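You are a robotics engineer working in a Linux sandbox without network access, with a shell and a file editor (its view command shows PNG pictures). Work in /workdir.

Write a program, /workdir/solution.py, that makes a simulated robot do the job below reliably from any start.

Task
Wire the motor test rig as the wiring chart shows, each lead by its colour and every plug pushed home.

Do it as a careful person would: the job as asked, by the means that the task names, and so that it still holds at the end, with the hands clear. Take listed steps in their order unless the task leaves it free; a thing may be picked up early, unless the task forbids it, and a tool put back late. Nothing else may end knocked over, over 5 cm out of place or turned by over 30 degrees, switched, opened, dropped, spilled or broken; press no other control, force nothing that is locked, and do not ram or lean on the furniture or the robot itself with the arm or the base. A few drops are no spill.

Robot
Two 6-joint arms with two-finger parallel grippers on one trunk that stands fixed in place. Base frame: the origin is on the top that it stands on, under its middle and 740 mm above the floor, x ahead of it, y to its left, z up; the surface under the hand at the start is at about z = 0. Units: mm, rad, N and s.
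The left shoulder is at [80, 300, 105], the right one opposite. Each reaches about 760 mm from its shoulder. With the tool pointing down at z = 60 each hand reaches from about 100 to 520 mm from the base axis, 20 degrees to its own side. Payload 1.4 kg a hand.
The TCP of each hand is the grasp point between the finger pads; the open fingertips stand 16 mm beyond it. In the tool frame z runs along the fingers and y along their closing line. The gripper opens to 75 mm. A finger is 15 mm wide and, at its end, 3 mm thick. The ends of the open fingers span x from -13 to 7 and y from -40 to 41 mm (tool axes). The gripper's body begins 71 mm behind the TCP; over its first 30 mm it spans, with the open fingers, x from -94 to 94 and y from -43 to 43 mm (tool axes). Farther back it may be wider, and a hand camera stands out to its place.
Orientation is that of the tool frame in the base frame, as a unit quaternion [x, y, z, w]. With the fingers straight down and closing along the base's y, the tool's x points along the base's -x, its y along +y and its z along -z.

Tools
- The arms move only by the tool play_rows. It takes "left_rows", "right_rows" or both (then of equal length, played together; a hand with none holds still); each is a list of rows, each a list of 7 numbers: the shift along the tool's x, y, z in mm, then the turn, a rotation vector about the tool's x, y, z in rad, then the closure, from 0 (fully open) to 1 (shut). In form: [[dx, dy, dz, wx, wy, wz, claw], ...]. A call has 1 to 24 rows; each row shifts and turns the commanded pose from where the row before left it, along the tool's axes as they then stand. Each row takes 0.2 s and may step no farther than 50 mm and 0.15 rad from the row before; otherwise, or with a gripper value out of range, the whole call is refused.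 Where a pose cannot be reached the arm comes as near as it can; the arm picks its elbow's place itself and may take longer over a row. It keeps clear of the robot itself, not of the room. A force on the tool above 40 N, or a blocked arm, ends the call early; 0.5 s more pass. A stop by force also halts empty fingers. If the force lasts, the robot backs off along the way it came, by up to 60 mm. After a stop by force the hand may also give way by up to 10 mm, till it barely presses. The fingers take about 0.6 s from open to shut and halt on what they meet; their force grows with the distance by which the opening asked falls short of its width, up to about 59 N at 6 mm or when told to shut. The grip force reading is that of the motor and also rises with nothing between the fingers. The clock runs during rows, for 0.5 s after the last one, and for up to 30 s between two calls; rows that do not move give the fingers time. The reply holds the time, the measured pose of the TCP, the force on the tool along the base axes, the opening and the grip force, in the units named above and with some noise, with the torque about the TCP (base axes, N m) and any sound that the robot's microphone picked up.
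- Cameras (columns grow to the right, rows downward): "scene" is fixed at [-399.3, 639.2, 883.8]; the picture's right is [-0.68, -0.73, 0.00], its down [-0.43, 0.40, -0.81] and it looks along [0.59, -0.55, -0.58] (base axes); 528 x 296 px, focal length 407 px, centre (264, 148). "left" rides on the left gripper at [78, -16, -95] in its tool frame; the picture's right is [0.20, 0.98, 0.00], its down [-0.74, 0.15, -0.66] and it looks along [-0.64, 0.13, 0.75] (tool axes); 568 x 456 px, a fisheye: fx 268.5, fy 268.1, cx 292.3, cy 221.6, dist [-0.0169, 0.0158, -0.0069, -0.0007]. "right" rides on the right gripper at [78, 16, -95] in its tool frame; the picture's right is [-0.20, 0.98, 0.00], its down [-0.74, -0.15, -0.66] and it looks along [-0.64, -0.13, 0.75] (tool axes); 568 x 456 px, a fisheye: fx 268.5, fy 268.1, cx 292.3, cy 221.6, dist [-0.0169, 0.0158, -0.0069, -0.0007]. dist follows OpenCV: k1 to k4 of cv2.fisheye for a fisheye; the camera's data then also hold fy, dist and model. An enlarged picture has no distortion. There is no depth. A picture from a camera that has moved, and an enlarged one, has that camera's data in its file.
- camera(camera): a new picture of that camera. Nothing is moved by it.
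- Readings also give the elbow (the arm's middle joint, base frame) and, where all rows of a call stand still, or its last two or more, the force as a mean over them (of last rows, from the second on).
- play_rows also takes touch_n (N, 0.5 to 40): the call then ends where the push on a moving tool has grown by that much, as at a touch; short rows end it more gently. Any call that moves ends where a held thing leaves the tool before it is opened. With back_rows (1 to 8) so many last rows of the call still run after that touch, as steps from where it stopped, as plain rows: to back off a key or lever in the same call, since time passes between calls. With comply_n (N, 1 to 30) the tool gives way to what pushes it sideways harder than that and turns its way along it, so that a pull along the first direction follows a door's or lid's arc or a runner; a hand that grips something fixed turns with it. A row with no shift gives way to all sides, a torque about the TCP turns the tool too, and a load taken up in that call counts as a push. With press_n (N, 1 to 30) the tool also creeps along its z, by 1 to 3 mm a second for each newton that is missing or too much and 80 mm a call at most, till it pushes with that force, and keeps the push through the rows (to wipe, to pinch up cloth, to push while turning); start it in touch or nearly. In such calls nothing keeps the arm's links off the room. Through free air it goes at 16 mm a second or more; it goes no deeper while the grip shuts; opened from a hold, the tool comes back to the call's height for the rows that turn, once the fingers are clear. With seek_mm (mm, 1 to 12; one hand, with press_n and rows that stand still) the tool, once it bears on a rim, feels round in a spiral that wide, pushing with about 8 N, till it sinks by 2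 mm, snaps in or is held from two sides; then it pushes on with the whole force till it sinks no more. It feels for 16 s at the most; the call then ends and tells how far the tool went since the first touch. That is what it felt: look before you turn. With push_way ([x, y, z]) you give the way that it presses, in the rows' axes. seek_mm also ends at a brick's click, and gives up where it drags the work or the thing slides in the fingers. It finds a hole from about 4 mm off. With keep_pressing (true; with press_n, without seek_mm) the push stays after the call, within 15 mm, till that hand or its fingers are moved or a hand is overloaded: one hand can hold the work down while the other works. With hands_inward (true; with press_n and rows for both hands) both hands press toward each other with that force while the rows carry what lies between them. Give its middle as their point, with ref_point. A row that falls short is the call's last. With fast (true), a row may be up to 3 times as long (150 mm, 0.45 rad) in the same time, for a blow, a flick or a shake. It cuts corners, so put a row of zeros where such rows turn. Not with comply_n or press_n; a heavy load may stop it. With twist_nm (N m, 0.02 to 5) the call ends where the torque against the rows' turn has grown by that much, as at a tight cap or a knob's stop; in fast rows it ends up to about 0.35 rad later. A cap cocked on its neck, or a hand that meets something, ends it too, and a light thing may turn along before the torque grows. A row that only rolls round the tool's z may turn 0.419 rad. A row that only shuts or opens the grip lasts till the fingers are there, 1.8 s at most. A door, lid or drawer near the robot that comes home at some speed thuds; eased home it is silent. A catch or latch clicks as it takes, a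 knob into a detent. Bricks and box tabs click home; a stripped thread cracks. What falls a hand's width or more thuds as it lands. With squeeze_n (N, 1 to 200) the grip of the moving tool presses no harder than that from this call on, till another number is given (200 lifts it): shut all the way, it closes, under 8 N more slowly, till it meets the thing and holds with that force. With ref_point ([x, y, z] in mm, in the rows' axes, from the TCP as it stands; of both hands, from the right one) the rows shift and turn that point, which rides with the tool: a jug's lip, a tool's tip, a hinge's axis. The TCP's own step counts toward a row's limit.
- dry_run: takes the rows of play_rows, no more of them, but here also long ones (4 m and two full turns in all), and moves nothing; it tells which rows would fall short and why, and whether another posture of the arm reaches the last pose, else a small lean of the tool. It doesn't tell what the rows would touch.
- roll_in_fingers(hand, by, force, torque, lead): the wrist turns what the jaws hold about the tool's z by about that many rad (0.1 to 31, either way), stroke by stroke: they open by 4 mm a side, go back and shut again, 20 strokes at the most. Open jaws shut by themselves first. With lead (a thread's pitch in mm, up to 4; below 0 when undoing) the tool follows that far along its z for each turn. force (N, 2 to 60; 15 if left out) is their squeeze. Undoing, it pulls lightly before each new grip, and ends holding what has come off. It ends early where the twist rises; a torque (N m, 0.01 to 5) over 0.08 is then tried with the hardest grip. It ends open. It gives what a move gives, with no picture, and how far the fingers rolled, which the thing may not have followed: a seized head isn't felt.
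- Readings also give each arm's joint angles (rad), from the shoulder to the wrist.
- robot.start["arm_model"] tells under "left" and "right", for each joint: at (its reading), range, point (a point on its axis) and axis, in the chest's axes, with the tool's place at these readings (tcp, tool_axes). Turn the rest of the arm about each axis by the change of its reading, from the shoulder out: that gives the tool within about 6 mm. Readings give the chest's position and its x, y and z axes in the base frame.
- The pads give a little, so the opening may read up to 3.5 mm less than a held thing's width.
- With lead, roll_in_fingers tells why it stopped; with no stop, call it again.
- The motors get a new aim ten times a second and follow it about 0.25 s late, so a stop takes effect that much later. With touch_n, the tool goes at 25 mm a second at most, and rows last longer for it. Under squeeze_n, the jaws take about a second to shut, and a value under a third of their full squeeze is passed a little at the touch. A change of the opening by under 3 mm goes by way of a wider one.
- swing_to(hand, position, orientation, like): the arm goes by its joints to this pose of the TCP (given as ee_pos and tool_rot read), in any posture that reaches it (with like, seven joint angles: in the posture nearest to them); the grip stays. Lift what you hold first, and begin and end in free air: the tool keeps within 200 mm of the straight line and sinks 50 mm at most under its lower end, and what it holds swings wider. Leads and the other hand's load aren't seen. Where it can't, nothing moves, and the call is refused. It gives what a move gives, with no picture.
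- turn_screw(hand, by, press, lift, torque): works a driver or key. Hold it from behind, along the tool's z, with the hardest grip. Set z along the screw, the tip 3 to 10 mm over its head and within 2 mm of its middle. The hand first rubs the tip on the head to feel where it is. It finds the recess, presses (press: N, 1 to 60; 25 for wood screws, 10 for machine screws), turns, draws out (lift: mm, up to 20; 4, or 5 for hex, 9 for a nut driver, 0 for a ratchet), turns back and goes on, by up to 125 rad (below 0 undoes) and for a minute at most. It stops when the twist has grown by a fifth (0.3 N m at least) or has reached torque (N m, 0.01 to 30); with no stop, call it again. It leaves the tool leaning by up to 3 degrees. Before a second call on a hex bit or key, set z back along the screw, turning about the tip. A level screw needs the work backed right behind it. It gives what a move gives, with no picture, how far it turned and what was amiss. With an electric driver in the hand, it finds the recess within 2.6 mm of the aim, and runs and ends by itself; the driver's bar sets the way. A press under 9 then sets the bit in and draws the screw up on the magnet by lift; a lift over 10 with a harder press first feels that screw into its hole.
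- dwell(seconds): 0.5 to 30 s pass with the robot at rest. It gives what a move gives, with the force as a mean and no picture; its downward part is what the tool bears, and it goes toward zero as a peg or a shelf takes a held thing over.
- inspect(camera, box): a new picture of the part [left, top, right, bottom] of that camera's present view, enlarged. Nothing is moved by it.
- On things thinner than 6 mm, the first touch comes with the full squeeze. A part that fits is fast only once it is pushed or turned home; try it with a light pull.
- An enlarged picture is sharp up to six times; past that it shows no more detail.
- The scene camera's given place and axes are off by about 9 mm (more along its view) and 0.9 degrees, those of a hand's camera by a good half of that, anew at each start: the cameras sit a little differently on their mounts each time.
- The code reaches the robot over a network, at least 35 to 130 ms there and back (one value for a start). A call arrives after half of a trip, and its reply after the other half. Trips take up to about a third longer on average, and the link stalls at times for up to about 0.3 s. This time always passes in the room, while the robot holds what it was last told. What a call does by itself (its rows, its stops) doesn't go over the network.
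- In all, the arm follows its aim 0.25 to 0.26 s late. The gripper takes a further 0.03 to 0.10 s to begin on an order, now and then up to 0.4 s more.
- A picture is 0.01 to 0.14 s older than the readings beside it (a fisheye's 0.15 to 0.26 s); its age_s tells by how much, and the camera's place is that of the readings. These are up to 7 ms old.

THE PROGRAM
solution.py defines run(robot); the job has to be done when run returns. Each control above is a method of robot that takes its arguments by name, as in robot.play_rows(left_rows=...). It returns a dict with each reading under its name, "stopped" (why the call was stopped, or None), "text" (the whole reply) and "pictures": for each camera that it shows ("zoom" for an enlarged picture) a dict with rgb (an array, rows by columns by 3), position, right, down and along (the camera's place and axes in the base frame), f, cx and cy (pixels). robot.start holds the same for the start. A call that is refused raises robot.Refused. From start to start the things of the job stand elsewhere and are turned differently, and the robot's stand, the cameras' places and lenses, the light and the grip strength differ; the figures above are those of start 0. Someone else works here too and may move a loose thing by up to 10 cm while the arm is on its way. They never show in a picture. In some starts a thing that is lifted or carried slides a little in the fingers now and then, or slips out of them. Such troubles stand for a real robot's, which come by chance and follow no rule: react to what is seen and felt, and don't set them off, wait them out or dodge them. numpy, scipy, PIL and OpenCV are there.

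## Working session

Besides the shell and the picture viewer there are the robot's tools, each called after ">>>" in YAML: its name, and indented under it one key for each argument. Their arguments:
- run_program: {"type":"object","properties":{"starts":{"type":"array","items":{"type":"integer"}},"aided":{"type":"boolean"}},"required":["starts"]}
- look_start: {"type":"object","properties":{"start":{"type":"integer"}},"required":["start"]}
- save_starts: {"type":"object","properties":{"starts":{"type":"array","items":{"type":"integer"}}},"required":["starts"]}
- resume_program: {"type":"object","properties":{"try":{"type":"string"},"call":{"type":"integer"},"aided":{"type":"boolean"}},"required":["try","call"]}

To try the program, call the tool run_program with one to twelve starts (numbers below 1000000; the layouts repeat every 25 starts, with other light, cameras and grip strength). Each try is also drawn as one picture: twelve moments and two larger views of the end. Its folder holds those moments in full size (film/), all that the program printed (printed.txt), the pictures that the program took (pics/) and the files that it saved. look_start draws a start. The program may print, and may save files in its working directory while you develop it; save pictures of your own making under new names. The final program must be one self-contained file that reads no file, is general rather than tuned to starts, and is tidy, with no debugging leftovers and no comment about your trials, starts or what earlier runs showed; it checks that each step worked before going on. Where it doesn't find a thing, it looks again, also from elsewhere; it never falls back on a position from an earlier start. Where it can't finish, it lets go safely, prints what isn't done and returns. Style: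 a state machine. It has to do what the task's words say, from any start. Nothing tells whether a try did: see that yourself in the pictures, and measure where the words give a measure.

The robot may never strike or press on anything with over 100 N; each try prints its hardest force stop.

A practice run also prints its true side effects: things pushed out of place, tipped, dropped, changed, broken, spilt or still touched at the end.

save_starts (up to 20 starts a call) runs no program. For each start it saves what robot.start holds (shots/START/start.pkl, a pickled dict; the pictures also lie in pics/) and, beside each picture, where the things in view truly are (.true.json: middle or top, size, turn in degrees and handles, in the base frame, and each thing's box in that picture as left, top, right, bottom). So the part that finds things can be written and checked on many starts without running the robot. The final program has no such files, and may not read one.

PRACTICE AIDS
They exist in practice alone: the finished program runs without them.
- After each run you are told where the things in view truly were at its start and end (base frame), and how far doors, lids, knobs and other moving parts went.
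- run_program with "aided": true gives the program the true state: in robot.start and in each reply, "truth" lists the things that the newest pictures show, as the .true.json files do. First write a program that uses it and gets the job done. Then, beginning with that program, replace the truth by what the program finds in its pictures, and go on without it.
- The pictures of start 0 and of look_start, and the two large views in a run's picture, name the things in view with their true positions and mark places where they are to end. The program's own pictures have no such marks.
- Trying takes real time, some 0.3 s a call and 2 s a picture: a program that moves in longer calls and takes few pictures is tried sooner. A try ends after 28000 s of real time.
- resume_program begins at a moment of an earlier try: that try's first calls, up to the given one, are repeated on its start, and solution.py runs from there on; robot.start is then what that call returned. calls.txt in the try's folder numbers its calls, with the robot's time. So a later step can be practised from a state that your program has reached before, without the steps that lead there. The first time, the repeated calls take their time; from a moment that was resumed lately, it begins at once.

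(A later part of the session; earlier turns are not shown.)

View /workdir/tmp/a.png

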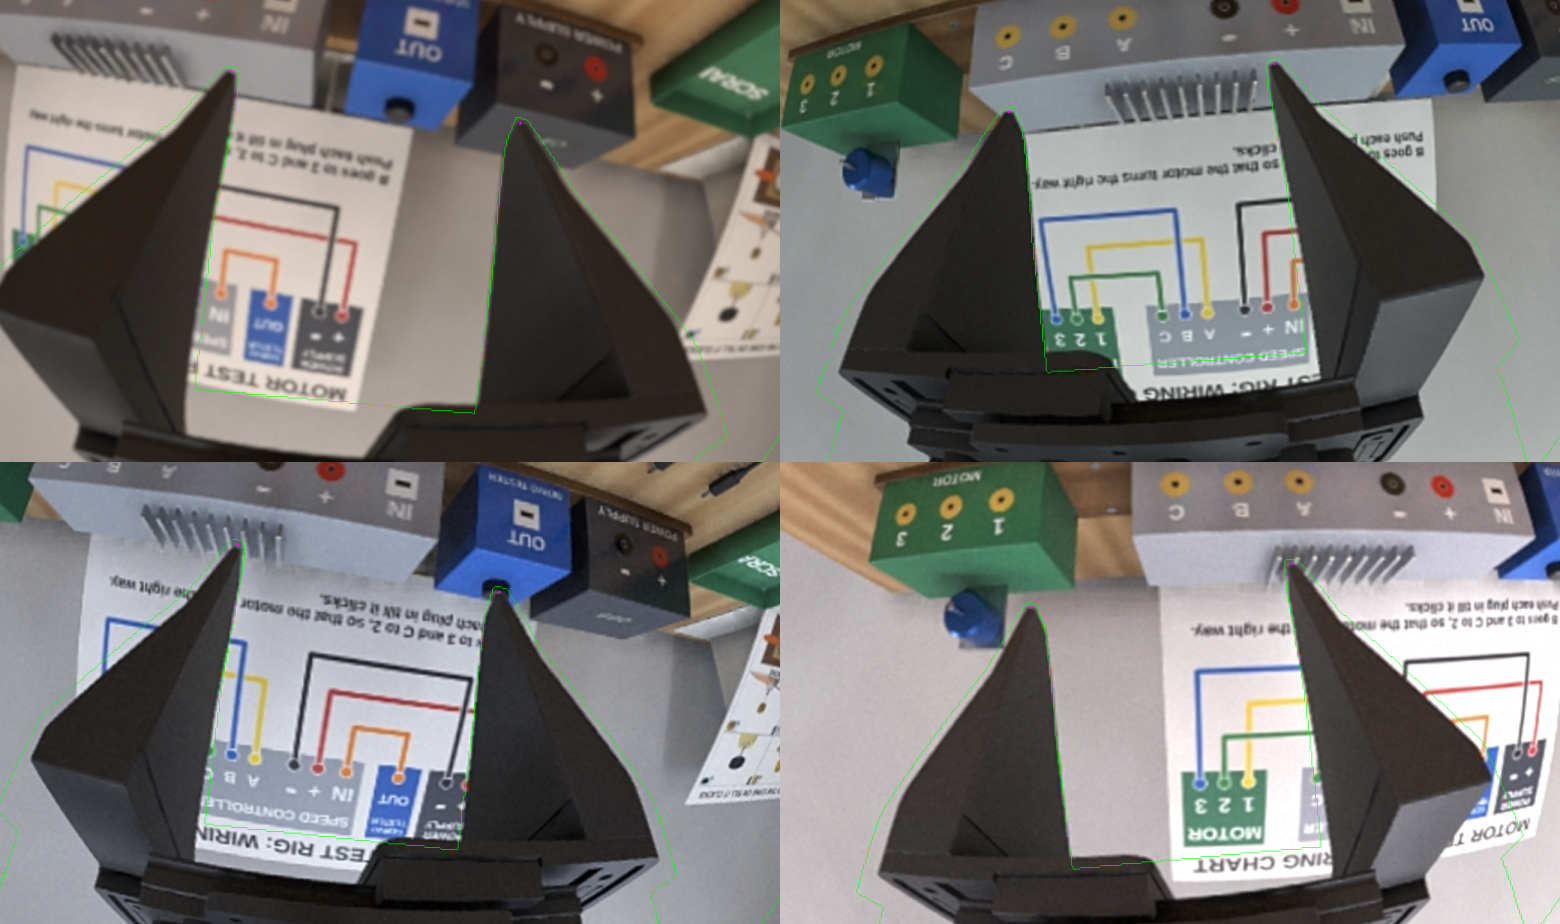

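```bash
cd /workdir && ls -la . src dev tmp runs && cat build.sh && wc -l src/* && cat src/a_geom.py src/b_rig.py
```

```text
.:
total 80
drwxr-xr-x 10 agent agent  4096 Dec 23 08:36 .
drwxr-xr-x 22 root  root   4096 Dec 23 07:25 ..
drwxr-xr-x  2 agent agent  4096 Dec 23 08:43 __pycache__
-rwxr-xr-x  1 agent agent   221 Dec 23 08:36 build.sh
drwxr-xr-x  2 agent agent  4096 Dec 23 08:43 dev
drwxr-xr-x  2 agent agent  4096 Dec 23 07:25 pics
drwxr-xr-x 14 agent agent  4096 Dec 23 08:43 runs
drwxr-xr-x 27 agent agent  4096 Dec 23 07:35 shots
-rw-r--r--  1 agent agent 36643 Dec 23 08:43 solution.py
drwxr-xr-x  2 agent agent  4096 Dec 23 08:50 src
drwxr-xr-x  3 agent agent  4096 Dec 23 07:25 start0
drwxr-xr-x  2 agent agent  4096 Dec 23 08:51 tmp

dev:
total 68
drwxr-xr-x  2 agent agent 4096 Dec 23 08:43 .
drwxr-xr-x 10 agent agent 4096 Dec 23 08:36 ..
-rw-r--r--  1 agent agent 4785 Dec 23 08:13 ba.py
-rw-r--r--  1 agent agent 2568 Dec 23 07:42 base.py
-rw-r--r--  1 agent agent 1636 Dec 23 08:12 cam.py
-rw-r--r--  1 agent agent 1155 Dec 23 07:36 e1.py
-rw-r--r--  1 agent agent 1236 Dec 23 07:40 e2.py
-rw-r--r--  1 agent agent 1163 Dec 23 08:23 e3.py
-rw-r--r--  1 agent agent 4676 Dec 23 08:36 e4.py
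-rw-r--r--  1 agent agent  917 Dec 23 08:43 e5.py
-rw-r--r--  1 agent agent 1605 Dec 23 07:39 kin.py
-rw-r--r--  1 agent agent  957 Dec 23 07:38 mont.py
-rw-r--r--  1 agent agent  930 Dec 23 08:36 rec.py
-rw-r--r--  1 agent agent 7845 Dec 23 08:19 rigfit.py

runs:
total 56
drwxr-xr-x 14 agent agent 4096 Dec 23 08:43 .
drwxr-xr-x 10 agent agent 4096 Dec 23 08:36 ..
drwxr-xr-x  3 agent agent 4096 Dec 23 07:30 002_start1
drwxr-xr-x  4 agent agent 4096 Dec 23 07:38 004_start0
drwxr-xr-x  4 agent agent 4096 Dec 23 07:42 005_start0
drwxr-xr-x  4 agent agent 4096 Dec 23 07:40 005_start12
drwxr-xr-x  4 agent agent 4096 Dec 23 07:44 006_start12
drwxr-xr-x  4 agent agent 4096 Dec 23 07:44 006_start3
drwxr-xr-x  4 agent agent 4096 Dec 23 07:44 006_start9
drwxr-xr-x  4 agent agent 4096 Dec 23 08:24 007_start0
drwxr-xr-x  4 agent agent 4096 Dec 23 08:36 008_start0
drwxr-xr-x  4 agent agent 4096 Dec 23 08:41 009_start0
drwxr-xr-x  4 agent agent 4096 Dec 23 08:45 010_start0
drwxr-xr-x  4 agent agent 4096 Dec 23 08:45 010_start7

src:
total 56
drwxr-xr-x  2 agent agent 4096 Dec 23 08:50 .
drwxr-xr-x 10 agent agent 4096 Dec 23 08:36 ..
-rw-r--r--  1 agent agent 6503 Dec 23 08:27 a_geom.py
-rw-r--r--  1 agent agent 9673 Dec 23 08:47 b_rig.py
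-rw-r--r--  1 agent agent 9037 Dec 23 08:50 c_plug.py
-rw-r--r--  1 agent agent 4850 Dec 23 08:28 d_model.py
-rw-r--r--  1 agent agent 7194 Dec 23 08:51 e_arm.py

tmp:
total 1831512
drwxr-xr-x  2 agent agent      4096 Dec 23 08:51 .
drwxr-xr-x 10 agent agent      4096 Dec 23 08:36 ..
-rw-r--r--  1 agent agent 232104877 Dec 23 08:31 V_005_start0.pkl
-rw-r--r--  1 agent agent 232104877 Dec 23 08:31 V_006_start12.pkl
-rw-r--r--  1 agent agent 232104878 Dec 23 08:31 V_006_start3.pkl
-rw-r--r--  1 agent agent 232104879 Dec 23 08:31 V_006_start9.pkl
-rw-r--r--  1 agent agent 928428222 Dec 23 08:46 Vall.pkl
-rw-r--r--  1 agent agent   1815247 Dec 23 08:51 a.png
-rw-r--r--  1 agent agent   1798576 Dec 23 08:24 b.png
-rw-r--r--  1 agent agent      1785 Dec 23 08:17 ba3.txt
-rw-r--r--  1 agent agent      1762 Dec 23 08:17 ba9.txt
-rw-r--r--  1 agent agent     66629 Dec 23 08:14 ba_005_start0.pkl
-rw-r--r--  1 agent agent     70893 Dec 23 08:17 ba_006_start3.pkl
-rw-r--r--  1 agent agent     79742 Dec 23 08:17 ba_006_start9.pkl
-rw-r--r--  1 agent agent       936 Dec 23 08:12 chk.py
-rw-r--r--  1 agent agent      2645 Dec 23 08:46 lib.py
-rw-r--r--  1 agent agent      3368 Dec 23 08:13 mask_left.png
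-rw-r--r--  1 agent agent      3748 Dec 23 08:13 mask_right.png
-rw-r--r--  1 agent agent      2940 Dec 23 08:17 mos.py
-rw-r--r--  1 agent agent   1731473 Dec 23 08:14 mosaic.png
-rw-r--r--  1 agent agent   1712087 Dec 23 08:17 mosaic_005_start0.png
-rw-r--r--  1 agent agent   1833786 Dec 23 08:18 mosaic_006_start3.png
-rw-r--r--  1 agent agent   1950589 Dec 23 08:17 mosaic_006_start9.png
-rw-r--r--  1 agent agent     35397 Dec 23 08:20 pnp.pkl
-rw-r--r--  1 agent agent       797 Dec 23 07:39 reach.py
-rw-r--r--  1 agent agent   1162394 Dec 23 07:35 s0.png
-rw-r--r--  1 agent agent   2223872 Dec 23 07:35 scenes0.png
-rw-r--r--  1 agent agent   2127166 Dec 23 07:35 scenes1.png
-rw-r--r--  1 agent agent   1840371 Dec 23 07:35 scenes2.png
-rw-r--r--  1 agent agent       288 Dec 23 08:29 seat0.pkl
-rw-r--r--  1 agent agent       849 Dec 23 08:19 t1.py
-rw-r--r--  1 agent agent       873 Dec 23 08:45 t10.py
-rw-r--r--  1 agent agent      2722 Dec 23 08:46 t11.py
-rw-r--r--  1 agent agent      1813 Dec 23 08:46 t12.py
-rw-r--r--  1 agent agent      1136 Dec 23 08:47 t13.py
-rw-r--r--  1 agent agent      1480 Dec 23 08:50 t14.py
-rw-r--r--  1 agent agent      1298 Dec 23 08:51 t15.py
-rw-r--r--  1 agent agent      1978 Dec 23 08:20 t2.py
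-rw-r--r--  1 agent agent       553 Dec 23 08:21 t3.py
-rw-r--r--  1 agent agent      1474 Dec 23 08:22 t4.py
-rw-r--r--  1 agent agent      1186 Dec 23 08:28 t5.py
-rw-r--r--  1 agent agent      1444 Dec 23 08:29 t6.py
-rw-r--r--  1 agent agent       889 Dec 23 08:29 t7.py
-rw-r--r--  1 agent agent      1064 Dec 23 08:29 t8.py
-rw-r--r--  1 agent agent       930 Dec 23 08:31 t9.py
-rw-r--r--  1 agent agent      1427 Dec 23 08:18 v.py
#!/bin/bash
# build.sh main.py [norec]
cd /workdir; cat src/a_geom.py src/b_rig.py src/c_plug.py src/d_model.py src/e_arm.py $1 > solution.py
[ -z "$2" ] && cat dev/rec.py >> solution.py
python3 -m py_compile solution.py
  163 src/a_geom.py
  180 src/b_rig.py
  175 src/c_plug.py
  100 src/d_model.py
  141 src/e_arm.py
  759 total
"""Wires the motor test rig: every lead by its colour, every plug pushed home.

All work is done in the rig's own frame (origin on the table under the supply's + jack, x into the
front faces, y to the left, z up).  Each hand camera finds that frame from the jacks, and a Kalman
filter learns from those pictures how the arm's readings differ from where the hand truly is.
"""
import cv2
import numpy as np
from scipy.spatial.transform import Rotation

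HANDS = ("left", "right")
X, Y, Z = np.eye(3)


# ---------------------------------------------------------------- geometry

def turn(v):
    """Rotation matrix of a rotation vector."""
    return cv2.Rodrigues(np.asarray(v, float).reshape(3, 1))[0]


def turn_vector(R):
    return Rotation.from_matrix(R).as_rotvec()


def unit(v):
    v = np.asarray(v, float)
    return v / np.maximum(np.linalg.norm(v, axis=-1, keepdims=True), 1e-9)


def wrap(angle):
    return (angle + np.pi) % (2 * np.pi) - np.pi


class Pose:
    """A rigid placement: axes R (as columns) and origin p."""

    def __init__(self, p=(0, 0, 0), R=None):
        self.p = np.array(p, float)
        self.R = np.eye(3) if R is None else R

    def __mul__(self, other):
        return Pose(self.p + self.R @ other.p, self.R @ other.R)

    def __call__(self, points):
        return np.asarray(points, float) @ self.R.T + self.p

    def inv(self):
        return Pose(-self.p @ self.R, self.R.T)

    def shifted(self, shift):
        return Pose(self.p + shift, self.R)

    def nudged(self, d):
        """Shifted by d[:3] and turned about its own origin by d[3:], both in the outer axes."""
        return Pose(self.p + d[:3], turn(d[3:]) @ self.R)

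    def minus(self, other):
        """The nudge that takes other to this pose."""
        return np.r_[self.p - other.p, turn_vector(self.R @ other.R.T)]

    @property
    def heading(self):
        return np.arctan2(self.R[1, 0], self.R[0, 0])


def hand_pose(p, yaw=0.0, pitch=25.0):
    """Tool pose with the fingers down, leaning forward by pitch and heading along yaw (degrees)."""
    return Pose(p, turn(np.radians(yaw) * Z) @ turn(np.radians(180 - pitch) * Y))


def jacobian(f, steps):
    """f(0) and its derivative, by differences."""
    at_zero = f(np.zeros(len(steps)))
    return at_zero, np.array([(f(d) - at_zero) / d.sum() for d in np.diag(steps)]).T


POSE_STEPS = [0.05] * 3 + [2e-4] * 3


class Chain:
    """Kinematics of one arm, in the base frame."""

    def __init__(self, model, chest):
        self.joints = [i for i, (low, high) in enumerate(model["range"]) if high > low]
        self.home = np.array(model["at"], float)[self.joints]
        self.limits = np.array(model["range"], float)[self.joints]
        self.points = np.array(model["point"], float)[self.joints] + chest
        self.axes = unit(np.array(model["axis"], float)[self.joints])
        self.tool = Pose(np.add(model["tcp"], chest), Rotation.from_matrix(np.transpose(model["tool_axes"])).as_matrix())

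    def forward(self, q):
        """The tool's pose and its Jacobian."""
        link, axes, points = Pose(), [], []
        for axis, point, angle in zip(self.axes, self.points, q - self.home):
            axes.append(link.R @ axis)
            points.append(link(point))
            R = turn(axis * angle)
            link = link * Pose(point - R @ point, R)
        tool = link * self.tool
        return tool, np.hstack([np.cross(axes, tool.p - np.array(points)), axes]).T

    def inverse(self, goal, q=None, margin=0.0):
        """Joint angles for a pose, and how far they miss it."""
        q = self.home if q is None else q
        scale = np.array([1, 1, 1, 200, 200, 200.0])
        for _ in range(60):
            tool, J = self.forward(q)
            miss = goal.minus(tool) * scale
            if np.linalg.norm(miss) < 0.02:
                break
            J = J * scale[:, None]
            step = np.linalg.solve(J.T @ J + 25 * np.eye(len(q)), J.T @ miss)
            step *= min(1, 0.3 / max(np.abs(step).max(), 1e-9))
            q = np.clip(q + step, self.limits[:, 0] + margin, self.limits[:, 1] - margin)
        return q, np.linalg.norm(miss)


# ---------------------------------------------------------------- pictures

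def sample(image, pixels):
    pixels = np.atleast_2d(pixels).astype(np.float32)
    grid = pixels if pixels.ndim == 3 else pixels[:, None]
    values = cv2.remap(image, grid[..., 0], grid[..., 1], cv2.INTER_LINEAR, borderMode=cv2.BORDER_CONSTANT)
    return values if pixels.ndim == 3 else values[:, 0]


class View:
    """A picture with its lens."""

    def __init__(self, picture):
        self.image = cv2.GaussianBlur(np.asarray(picture["rgb"], np.float32), (0, 0), 0.7)
        self.focal = np.array([picture["f"], picture.get("fy", picture["f"])], float)
        self.centre = np.array([picture["cx"], picture["cy"]], float) - 0.5
        self.dist = picture.get("dist")
        axes = np.transpose([picture["right"], picture["down"], picture["along"]])
        self.as_read = Pose(picture["position"], Rotation.from_matrix(axes).as_matrix())
        rows, columns = np.indices(self.image.shape[:2])
        clear = np.pad(np.ones(np.subtract(rows.shape, 4), bool), 2)
        if self.dist is not None:
            clear &= np.hypot(columns - self.centre[0], rows - self.centre[1]) < self.focal[0]
        self.clear = clear.astype(np.float32)

    def pixel(self, points):
        """Where points given in the camera's axes show."""
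        points = np.asarray(points, float)
        if self.dist is None:
            return points[..., :2] / np.maximum(points[..., 2:], 1e-3) * self.focal + self.centre
        r = np.maximum(np.linalg.norm(points[..., :2], axis=-1), 1e-9)
        angle = np.arctan2(r, points[..., 2])
        bent = angle * np.polyval([*self.dist[::-1], 1], angle ** 2)
        return points[..., :2] * (bent / r)[..., None] * self.focal + self.centre

    def shows(self, points):
        return (points[..., 2] > 15) & (sample(self.clear, self.pixel(points)) > 0.99)

    def across(self, points, normals, tangents):
        """For points on edges: their pixels, the edges' normals in the picture, and pixels per mm along those."""
        pixels = self.pixel(points)
        along = unit(self.pixel(points + 0.2 * tangents) - pixels)
        normal = np.c_[-along[:, 1], along[:, 0]]
        scale = ((self.pixel(points + 0.2 * normals) - pixels) * normal).sum(1) / 0.2
        return pixels, normal * np.sign(scale)[:, None], np.abs(scale)


# ---------------------------------------------------------------- the rig

JACK_HEIGHT = 46.0
JACKS = {  # distance to the right of the first jack, kind, paint of its box
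    "supply +": (0, "red", "black"), "supply -": (40, "black", "black"),
    "tester OUT": (127.5, "slot", "blue"), "controller IN": (218, "slot", "grey"),
    "controller +": (266, "red", "grey"), "controller -": (306, "black", "grey"),
    "controller A": (372, "gold", "grey"), "controller B": (412, "gold", "grey"),
    "controller C": (452, "gold", "grey"),
    "motor 1": (570, "gold", "green"), "motor 2": (610, "gold", "green"), "motor 3": (650, "gold", "green"),
}
BOXES = [(-34, 76, 92.5, "black"), (90.5, 165, 82.5, "blue"), (190, 480, 82.5, "grey"), (540, 680, 82.5, "green")]
BOARD_ENDS = (-46, 693)
PAINT = {name: np.array(rgb, float) for name, rgb in dict(
    red=(150, 42, 28), black=(48, 45, 45), gold=(180, 145, 70), slot=(190, 185, 178), blue=(45, 68, 135),
    grey=(128, 126, 130), green=(40, 90, 55), hole=(40, 36, 30), board=(85, 58, 38), wood=(140, 108, 72)).items()}


def jack_point(name):
    return np.array([0, -JACKS[name][0], JACK_HEIGHT])


def rig_edges():
    """Points on the edges of the rig's front: place, normal, tangent, paint inside and outside, room, doubt."""
    edges = []

    def add(y, z, ny, nz, inside, outside, room, doubt=0.1, x=0):
        edges.append((x, y, z, 0, ny, nz, 0, -nz, ny, *PAINT[inside], *PAINT[outside], room, doubt))

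    def oblong(y, z, half_y, half_z, inside, outside, room, count):
        upright = max(1, round(count * half_z / half_y))
        for side in (-1, 1):
            for t in (np.arange(count) + 0.5) / count * 1.5 - 0.75:
                add(y + t * half_y, z + side * half_z, 0, side, inside, outside, room)
            for t in (np.arange(upright) + 0.5) / upright * 1.5 - 0.75:
                add(y + side * half_y, z + t * half_z, side, 0, inside, outside, room)

    for s, kind, box in JACKS.values():
        if kind == "slot":
            oblong(-s, JACK_HEIGHT, 10.1, 10.1, "slot", box, 2.5, 7)
            oblong(-s, JACK_HEIGHT, 4.85, 1.9, "hole", "slot", 1.8, 4)
        elif kind != box:
            for a in np.arange(28) * np.pi / 14:
                add(-s + 9.05 * np.cos(a), JACK_HEIGHT + 9.05 * np.sin(a), np.cos(a), np.sin(a), kind, box, 2.5)
        if kind == "black":
            oblong(-s + 0.35, JACK_HEIGHT + 23.2, 3.85, 1.85, "slot", box, 1.8, 4)
    for first, last, _, paint in BOXES:
        for s in np.arange(first + 5, last - 4, 7.0):
            add(-s, 13.5, 0, -1, paint, "board", 2.5, 0.35, x=-0.55)
    for s in np.arange(BOARD_ENDS[0] + 6, BOARD_ENDS[1] - 3, 9.0):
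        add(-s, 0.4, 0, -1, "board", "wood", 4, 0.45, x=2.4)
    return np.array(edges)


RIG_EDGES = rig_edges()


def match_rig_edges(view, camera, reach):
    """Looks up to reach mm to either side of each edge point for its change of paint."""
    edges = RIG_EDGES[view.shows(camera.inv()(RIG_EDGES[:, :3]))]
    if not len(edges):
        return None
    pixels, normal, scale = view.across(camera.inv()(edges[:, :3]), edges[:, 3:6] @ camera.R, edges[:, 6:9] @ camera.R)
    inside, outside, room = edges[:, 9:12], edges[:, 12:15], edges[:, 15]
    side = np.clip(0.6 * room * scale, 1.3, 4.0)[:, None]
    span = np.clip(reach * scale, 1.5, 40)
    steps = np.linspace(-1, 1, int(np.clip(4 * np.percentile(span, 80), 9, 61)) | 1)
    offsets = span[:, None] * steps

    def read(image, extra):
        return sample(image, pixels[:, None] + (offsets + extra)[..., None] * normal[:, None])

    wanted = np.log(inside + 10) - np.log(outside + 10)
    seen = np.log(read(view.image, -side) + 10) - np.log(read(view.image, side) + 10)
    strength = np.linalg.norm(seen, axis=2) / np.linalg.norm(wanted, axis=1)[:, None]
    alike = ((unit(seen) * unit(wanted)[:, None]).sum(2) > 0.8) & (strength > 0.3) & (strength < 2.2)
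    alike &= np.minimum(read(view.clear, -side), read(view.clear, side)) > 0.99
    slope = ((read(view.image, -0.8) - read(view.image, 0.8)) * unit(inside - outside)[:, None]).sum(2)
    peak = np.pad((slope[:, 1:-1] >= slope[:, :-2]) & (slope[:, 1:-1] > slope[:, 2:]), ((0, 0), (1, 1)))
    score = np.where(peak & alike, slope * (1 - 0.5 * steps ** 2), 0)
    row, best = np.arange(len(edges)), np.clip(score.argmax(1), 1, len(steps) - 2)
    before, at, after = (slope[row, best + k] for k in (-1, 0, 1))
    between = np.clip(0.5 * (before - after) / np.minimum(before - 2 * at + after, -1e-6), -0.5, 0.5)
    found = pixels + (offsets[row, best] + between * span * (steps[1] - steps[0]))[:, None] * normal
    good = (score.max(1) > 2) & (scale * room > 0.9)
    return (view, edges[good], found[good], normal[good], scale[good]) if good.any() else None


def fit_rig(views, guess, spread, reaches):
    """The camera's pose in the rig frame: its nudge from the guess, the pictures' weight, and the jack points that fit."""
    nudge, prior = np.zeros(6), np.linalg.inv(spread)
    for reach in reaches:
        matches = [m for m in (match_rig_edges(view, guess.nudged(nudge), reach) for view in views) if m]
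        if not matches:
            return nudge, np.zeros((6, 6)), 0
        doubt = np.concatenate([m[1][:, 16] for m in matches])
        scale = np.concatenate([m[4] for m in matches])
        sigma = np.hypot(0.3, doubt * scale)

        def misses(d):
            into_camera = guess.nudged(nudge + d).inv()
            return np.concatenate([((view.pixel(into_camera(edges[:, :3])) - found) * normal).sum(1)
                                   for view, edges, found, normal, _ in matches])

        miss, J = jacobian(misses, POSE_STEPS)
        step = np.zeros(6)
        for slack in np.geomspace(reach, reach / 6, 8):
            trust = 1 / (1 + (miss + J @ step) ** 2 / ((1.5 * sigma) ** 2 + (0.5 * slack * scale) ** 2)) ** 2
            weights = trust / (2 * sigma) ** 2
            weight = J.T @ (weights[:, None] * J)
            step = np.linalg.solve(weight + prior, -J.T @ (weights * miss) - prior @ nudge)
        nudge = nudge + step
    return nudge, weight, int(((np.abs(miss + J @ step) < 2 * sigma) & (doubt < 0.2)).sum())


def spot_jacks(view, distance):
    """Rays (camera axes) and scores of what looks like each kind of jack on an upright plane ahead."""
    camera = view.as_read
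    ys, zs = camera.p[1] + np.arange(480, -480, -1.0), np.arange(150, -50, -1.0)
    plane = np.stack(np.broadcast_arrays(distance, ys[None], zs[:, None]), -1)
    front = np.log(sample(view.image, view.pixel(camera.inv()(plane))) + 20)
    spots = {}
    for kind, box in {(kind, box) for _, kind, box in JACKS.values() if kind != box}:
        score = 0
        for size in (0.85, 1, 1.18):
            v, u = np.abs(np.mgrid[-15:16, -15:16]) / size
            pattern = np.tile(PAINT[box], (31, 31, 1))
            pattern[np.maximum(u, v) < 10 if kind == "slot" else np.hypot(u, v) < 9] = PAINT[kind]
            hole = (u < 4.8) & (v < 1.9) if kind == "slot" else np.hypot(u, v) < 2.2
            pattern[hole] = PAINT["grey" if kind == "black" else "hole"]
            pattern = np.log(cv2.GaussianBlur(pattern.astype(np.float32), (0, 0), 1.1) + 20)
            score = np.maximum(score, cv2.matchTemplate(front, pattern, cv2.TM_CCOEFF_NORMED))
        rows, columns = np.nonzero((score > 0.6) & (score == cv2.dilate(score, np.ones((15, 15)))))
        best = np.argsort(-score[rows, columns])[:6]
        rows, columns = rows[best], columns[best]
        spots[kind, box] = list(zip(unit(camera.inv()(plane[rows + 15, columns + 15])), score[rows, columns]))
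    return spots


def search_rig(view):
    """The camera's pose in the rig frame with nothing known beforehand, or None."""
    read, best_score, best = view.as_read, 0, None
    for distance in (450.0, 530.0, 380.0):
        spots = spot_jacks(view, distance)
        pairs = [(number, jack_point(name), *spot) for number, (name, (_, kind, box)) in enumerate(JACKS.items())
                 for spot in spots.get((kind, box), [])]
        if len(pairs) < 4:
            continue
        numbers, points, rays, scores = map(np.array, zip(*pairs))
        flat = rays @ read.R.T
        flat /= np.hypot(flat[:, 0], flat[:, 2])[:, None]
        prior = np.diag(1 / np.array([40, 400, 8, 0.07, 0.07, 0.07]) ** 2)
        for i, j in np.ndindex(len(pairs), len(pairs)):
            apart = points[i, 1] - points[j, 1]
            if not 30 < apart < 270 or flat[i, 1] <= flat[j, 1]:
                continue
            a, b = flat[[i, j]] * apart / (flat[i, 1] - flat[j, 1])
            if abs(read.p[0] + a[0] - distance) > 70 or abs(read.p[2] + a[2] - JACK_HEIGHT) > 50 \
                    or abs(a[2] - b[2]) > 0.15 * apart + 2:
                continue
            guess, nudge, chosen = Pose([-a[0], points[i, 1] - a[1], read.p[2]], read.R), np.zeros(6), [i, j]

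            def misses(d):
                return (unit(guess.nudged(nudge + d).inv()(points)) - rays) / 0.004

            for limit in (10, 6, 4, 2.5):
                miss, J = jacobian(lambda d: misses(d)[chosen].ravel(), POSE_STEPS)
                nudge = nudge - np.linalg.solve(J.T @ J + prior, J.T @ miss + prior @ nudge)
                off = np.linalg.norm(misses(0), axis=1)
                chosen = [min(np.flatnonzero(numbers == n), key=off.__getitem__) for n in set(numbers[off < limit])]
                if len(chosen) < 2:
                    break
            score = scores[chosen].sum() - 0.05 * nudge @ prior @ nudge
            if len(chosen) >= 4 and score > best_score:
                best_score, best = score, guess.nudged(nudge)
        if best:
            return best
    return None
```

```bash
cd /workdir && cat src/c_plug.py src/d_model.py
```

```text
# ---------------------------------------------------------------- the plugs

TINTS = {  # (log R/G, log B/G) of each lead, less that of the table
    "red": (0.85, 0.17), "orange": (0.37, -0.45), "yellow": (-0.03, -0.8),
    "green": (-0.75, -0.25), "blue": (-0.6, 0.83), "black": (-0.17, 0.28),
}


class Shape:
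    """A kind of plug.  Its frame sits in the body's front face, x along the pin, z up."""

    def __init__(self, section, body, pin, boot):
        self.body, self.pin, self.boot = body, pin, boot
        self.half = np.max(section)
        circle = np.array([(np.cos(a), np.sin(a)) for a in np.arange(12) * np.pi / 6])
        self.parts = [np.array([(x, y, z) for x, ring in rings for y, z in ring]) for rings in (
            [(0, section), (-body, section)],
            [(-body, 4.0 * circle), (-body - boot, 3.0 * circle)],
            [(-body - boot, 2.2 * circle), (-body - boot - 30, 6 * circle)])]


def section(half, flat):
    return np.array([(a * y, b * z) for y, z in ((half, flat), (flat, half)) for a in (-1, 1) for b in (-1, 1)])


BANANA = Shape(section(5.5, 2.28), body=25.8, pin=14.0, boot=10.0)
BLADE = Shape(section(6.0, 5.2), body=24.7, pin=7.0, boot=10.0)


def shape_of(colour):
    return BLADE if colour == "orange" else BANANA


def tint_of(rgb):
    """Log R/G, log B/G and log brightness."""
    level = np.log(rgb + 8)
    return np.stack([level[..., 0] - level[..., 1], level[..., 2] - level[..., 1], level.mean(-1)], -1)


def colour_mask(view, colour):
    """1 where the picture has a lead's colour."""
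    tint = tint_of(view.image) - view.wood
    hue, level = tint[..., :2], tint[..., 2]
    if colour == "black":
        mask = (np.linalg.norm(hue - TINTS["black"], axis=-1) < 0.22) & (level < -0.25)
    else:
        names = [name for name in TINTS if name != "black"]
        share = hue @ unit([TINTS[name] for name in names]).T
        own = share[..., names.index(colour)]
        mask = (own >= share.max(-1)) & (own > (0.55 if colour == "blue" else 0.42) * np.hypot(*TINTS[colour]))
    return cv2.GaussianBlur(mask.astype(np.float32), (0, 0), 0.6)


def lying(x, y, heading, shape):
    return Pose([x, y, shape.half], turn(heading * Z))


def spot_plugs(view, colour):
    """Rough poses and scores of what looks like a plug of this colour on the table, the best first."""
    shape, mask, into_camera = shape_of(colour), colour_mask(view, colour) * view.clear, view.camera.inv()
    xs, ys = np.arange(-380, -6, 1.0), view.camera.p[1] + np.arange(-420, 420, 1.0)
    table = np.stack(np.broadcast_arrays(xs[:, None], ys[None], shape.half), -1)
    flat = sample(mask, view.pixel(into_camera(table))) > 0.5
    flat &= unit(view.camera.p - table)[..., 2] > 0.3
    depth = cv2.distanceTransform(flat.astype(np.uint8), cv2.DIST_L2, 3)
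    ridge = (depth > 2.5) & (depth < 16) & (depth > cv2.dilate(depth, np.ones((5, 5))) - 1.5)
    middles = table[::2, ::2][ridge[::2, ::2]]
    middles = middles[::len(middles) // 2500 + 1]
    if not len(middles):
        return []
    end, side = shape.body / 2, shape.half
    groups = [[(a, b) for a in np.linspace(3 - end, end - 3, 5) for b in (1.8 - side, 0, side - 1.8)],
              [(a, b) for a in np.linspace(3 - end, end - 3, 4) for b in (-side - 3, side + 3)],
              [(a, b) for a in (0, 3) for b in (-3.5, -1.5, 1.5, 3.5)],
              [(-end - a, 0) for a in (6, 10, 14, 18)],
              [(-end - a, b) for a in (12, 16) for b in (-5, 5)]]
    offsets, ends = np.concatenate(groups), np.cumsum([len(group) for group in groups])
    sight, headings, scores = unit(middles - view.camera.p), np.arange(48) * np.pi / 24, []
    for heading in headings:
        axis = turn(heading * Z) @ X
        sideways = np.cross(axis, sight)
        along = np.tile(offsets[:, 0], (len(middles), 1))
        along[:, ends[1]:ends[2]] += (end + 2.5 + side * np.abs(sight @ axis) / np.linalg.norm(sideways, axis=1))[:, None]
        points = middles[:, None] + along[..., None] * axis + offsets[:, 1, None] * unit(sideways)[:, None]
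        seen = np.split(sample(mask, view.pixel(into_camera(points))), ends[:-1], axis=1)
        body, flank, front, boot, waist = (group.mean(1) for group in seen)
        scores.append(body * (1 - flank) * (1 - front) * (0.5 + 0.5 * boot) * (1 - 0.6 * waist))
    scores = np.array(scores)
    best, found = scores.max(0), []
    while len(found) < 5 and best.max() > 0.4:
        i = best.argmax()
        plug = lying(*middles[i, :2], headings[scores[:, i].argmax()], shape) * Pose(end * X)
        found.append((plug, best[i]))
        best[(np.abs(plug.inv()(middles) + end * X)[:, :2] < (end + 8, side + 3)).all(1)] = 0
    return found


def outline(shape, eye):
    """Points on the plug's outline as seen from eye (plug frame): place, outward normal, tangent."""
    axes = np.linalg.svd(-(eye + shape.body / 2 * X)[None])[2]

    def flat(points):
        seen = (points - eye) @ axes.T
        return (seen[:, 1:] / np.abs(seen[:, :1]) * 100).astype(np.float32)

    hulls = [part[cv2.convexHull(flat(part), returnPoints=False)[:, 0]] for part in shape.parts]
    rims, rows = [flat(hull) for hull in hulls], []
    for k, hull in enumerate(hulls[:2]):
        for a, b in zip(hull, np.roll(hull, -1, 0)):
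            tangent = unit(b - a)
            normal = unit(np.cross(tangent, a - eye))
            normal *= np.sign(normal @ (a - hull.mean(0)))
            count = int(np.linalg.norm(np.cross(b - a, unit(a - eye))) / 0.9)
            for t in (np.arange(count) + 1) / (count + 1):
                point = a + t * (b - a)
                beside = flat((point + 0.8 * normal)[None])[0].tolist()
                if all(cv2.pointPolygonTest(rim, beside, False) < 0 for j, rim in enumerate(rims) if j != k):
                    rows.append((point, normal, tangent))
    return np.array(rows).transpose(1, 0, 2)


def match_outline(view, mask, in_camera, shape, reach):
    """Looks up to reach mm to either side of each outline point for the end of the plug's colour."""
    points, normals, tangents = outline(shape, in_camera.inv().p)
    pixels, normal, scale = view.across(in_camera(points), normals @ in_camera.R.T, tangents @ in_camera.R.T)
    offsets = (reach * scale + 2)[:, None] * np.linspace(-1, 1, 61)
    lines = pixels[:, None] + offsets[..., None] * normal[:, None]
    level, clear = sample(mask, lines), sample(view.clear, lines) > 0.99
    falls = (level[:, :-1] >= 0.5) & (level[:, 1:] < 0.5) & clear[:, :-1] & clear[:, 1:]
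    row, best = np.arange(len(points)), np.where(falls, np.abs(offsets[:, 1:]), np.inf).argmin(1)
    between = (level[row, best] - 0.5) / np.maximum(level[row, best] - level[row, best + 1], 1e-6)
    found = pixels + (offsets[row, best] + between * (offsets[:, 1] - offsets[:, 0]))[:, None] * normal
    good = falls.any(1)
    return points[good], found[good], normal[good], scale[good], int(clear[:, 30].sum())


def fit_plug(sights, colour, guess, sigma, reaches=(4, 2.5, 1.5, 1.0)):
    """Fits a plug to pictures, each with its camera's pose.  sigma tells how far (plug axes) it may be from the guess.

    Gives the pose, the share of the outline in view that fits, and the number of points that do.
    """
    shape, nudge, prior = shape_of(colour), np.zeros(6), np.diag(1 / np.square(sigma))
    masks = [colour_mask(view, colour) for view, _ in sights]

    def placed(d=0):
        return guess * Pose().nudged(nudge + d)

    for reach in reaches:
        matches = [match_outline(view, mask, camera.inv() * placed(), shape, reach)
                   for (view, camera), mask in zip(sights, masks)]

        def misses(d):
            return np.concatenate([((view.pixel((camera.inv() * placed(d))(points)) - found) * normal).sum(1) / scale
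                                   for (view, camera), (points, found, normal, scale, _) in zip(sights, matches)])

        miss, J = jacobian(misses, POSE_STEPS)
        doubt = np.hypot(0.25, 0.5 / np.concatenate([match[3] for match in matches]))
        step = np.zeros(6)
        for slack in np.geomspace(reach, reach / 4, 6):
            weights = 1 / (1 + (miss + J @ step) ** 2 / (doubt ** 2 + slack ** 2)) ** 2 / (1.5 * doubt) ** 2
            step = np.linalg.solve(J.T @ (weights[:, None] * J) + prior, -J.T @ (weights * miss) - prior @ nudge)
        nudge = nudge + step
    fitting = int((np.abs(miss + J @ step) < 2 * doubt).sum())
    return placed(), fitting / max(1, sum(match[4] for match in matches)), fitting


def table_tint(view):
    """The tint of the bare table in front of the rig, or None if too little of it shows."""
    xs, ys = np.meshgrid(np.arange(-260, -15, 6.0), view.camera.p[1] + np.arange(-150, 150, 6.0))
    points = view.camera.inv()(np.c_[xs.ravel(), ys.ravel(), np.zeros(xs.size)])
    tints = tint_of(sample(view.image, view.pixel(points))[view.shows(points)])
    tints = tints[(tints[:, 0] > 0) & (tints[:, 0] < 0.45) & (tints[:, 1] < -0.05) & (tints[:, 1] > -0.6)]
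    return np.median(tints, 0) if len(tints) > 60 else None


# ---------------------------------------------------------------- where a hand truly is

class HandModel:
    """Kalman filter over the rig's place, the joints' offsets and sag, the camera's seat, and a local rest."""

    RIG, OFFSETS, SAG, SEAT, LOCAL = slice(0, 3), slice(3, 9), slice(9, 12), slice(12, 18), slice(18, 24)
    LOCAL_SPREAD = np.diag(np.array([1.2] * 3 + [0.005] * 3) ** 2)
    PLAY = np.diag(np.array([0.4] * 3 + [0.0015] * 3) ** 2)
    RIG_SPREAD = np.array([100, 100, 0.2])
    STEPS = [0.05, 0.05, 1e-4] + [1e-4] * 9 + POSE_STEPS * 2

    def __init__(self, chain, nominal_seat):
        self.chain, self.nominal_seat = chain, nominal_seat
        self.state = np.zeros(24)
        self.state[self.SAG] = np.radians([-0.7, -1.4, -0.3])
        sigma = np.r_[self.RIG_SPREAD, [0.05] * 6, [0.009] * 3, [4.0] * 3, [0.011] * 3, np.zeros(6)]
        self.spread = np.diag(sigma ** 2)
        self.spread[self.LOCAL, self.LOCAL] = self.LOCAL_SPREAD
        self.last_look = None

    def tool(self, read, q, d=0):
        """The tool in the rig frame, from its pose and joint angles as read."""
        state = self.state + d
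        nominal, J = self.chain.forward(q)
        bent = q + state[self.OFFSETS]
        bent[1:4] += state[self.SAG] * J[2, 1:4] / 400
        rig = Pose([state[0], state[1], 0], turn(state[2] * Z))
        return (rig.inv() * self.chain.forward(bent)[0] * nominal.inv() * read).nudged(state[self.LOCAL])

    def seat(self, d=0):
        """The camera in the tool frame."""
        return self.nominal_seat.nudged((self.state + d)[self.SEAT])

    def reading_for(self, goal, q=None, margin=0.0):
        """The pose and joint angles that will be read with the tool at goal, and by how much the arm falls short."""
        read = Pose([self.state[0], self.state[1], 0], turn(self.state[2] * Z)) * goal
        for _ in range(3):
            q, _ = self.chain.inverse(read, q, margin)
            read = read * self.tool(read, q).inv() * goal
        return (read, *self.chain.inverse(read, q, margin))

    def travel(self, read):
        """Forgets the local rest as the hand gets away from where it last looked."""
        if self.last_look is not None:
            way = read.minus(self.last_look)
            way = np.linalg.norm(way[:3]) + 200 * np.linalg.norm(way[3:])
            keep = np.exp(-way / 400)
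            self.state[self.LOCAL] *= keep
            self.spread[self.LOCAL] *= keep
            self.spread[:, self.LOCAL] *= keep
            self.spread[self.LOCAL, self.LOCAL] += (1 - keep ** 2) * self.LOCAL_SPREAD + min(1, 0.2 + way / 5) * self.PLAY
        self.last_look = read

    def learn(self, misses, weight, rounds=3):
        """Takes in a measurement: misses(d) is what the state, changed by d, leaves unexplained."""
        change, prior = np.zeros(len(self.state)), np.linalg.inv(self.spread)
        for _ in range(rounds):
            miss, J = jacobian(lambda d: misses(change + d), self.STEPS)
            spread = np.linalg.inv(prior + J.T @ weight @ J)
            change = change - spread @ (J.T @ weight @ miss + prior @ change)
        self.state, self.spread = self.state + change, (spread + spread.T) / 2

    def place_rig(self, place):
        """Starts afresh from a rough place of the rig in the base frame."""
        self.state[self.RIG] = place
        self.spread[self.RIG], self.spread[:, self.RIG] = 0, 0
        self.spread[self.RIG, self.RIG] = np.diag(self.RIG_SPREAD ** 2)

    def follow(self, view, q, afresh=False):
        """Learns from the jacks in a picture and tells how many of their edge points fit."""
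        read = view.as_read * self.nominal_seat.inv()
        self.travel(read)

        def camera(d=0):
            return self.tool(read, q, d) * self.seat(d)

        if afresh:
            guess = search_rig(view)
            if guess is None:
                return 0
            heading = (view.as_read * guess.inv()).heading
            self.place_rig([*(view.as_read.p - turn(heading * Z) @ guess.p)[:2], heading])
            spread, reaches = np.diag(np.array([6] * 3 + [0.03] * 3) ** 2), (4, 2, 1.2)
        else:
            guess = camera()
            J = jacobian(lambda d: camera(d).minus(guess), self.STEPS)[1]
            spread = 4 * J @ self.spread @ J.T
            vague = np.sqrt(np.trace(spread[:3, :3]) + 200 ** 2 * np.trace(spread[3:, 3:]))
            reaches = np.geomspace(np.clip(0.7 * vague, 3, 12), 1.2, 4)
        nudge, weight, fitting = fit_rig([view], guess, spread, reaches)
        if fitting >= MIN_EDGE_POINTS:
            seen, pull = guess.nudged(nudge), np.linalg.solve(spread, nudge)
            beyond = np.linalg.solve(weight + 1e-6 * np.linalg.inv(spread), pull)
            self.learn(lambda d: camera(d).minus(seen) - beyond, weight)
        return fitting


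MIN_EDGE_POINTS = 25
```

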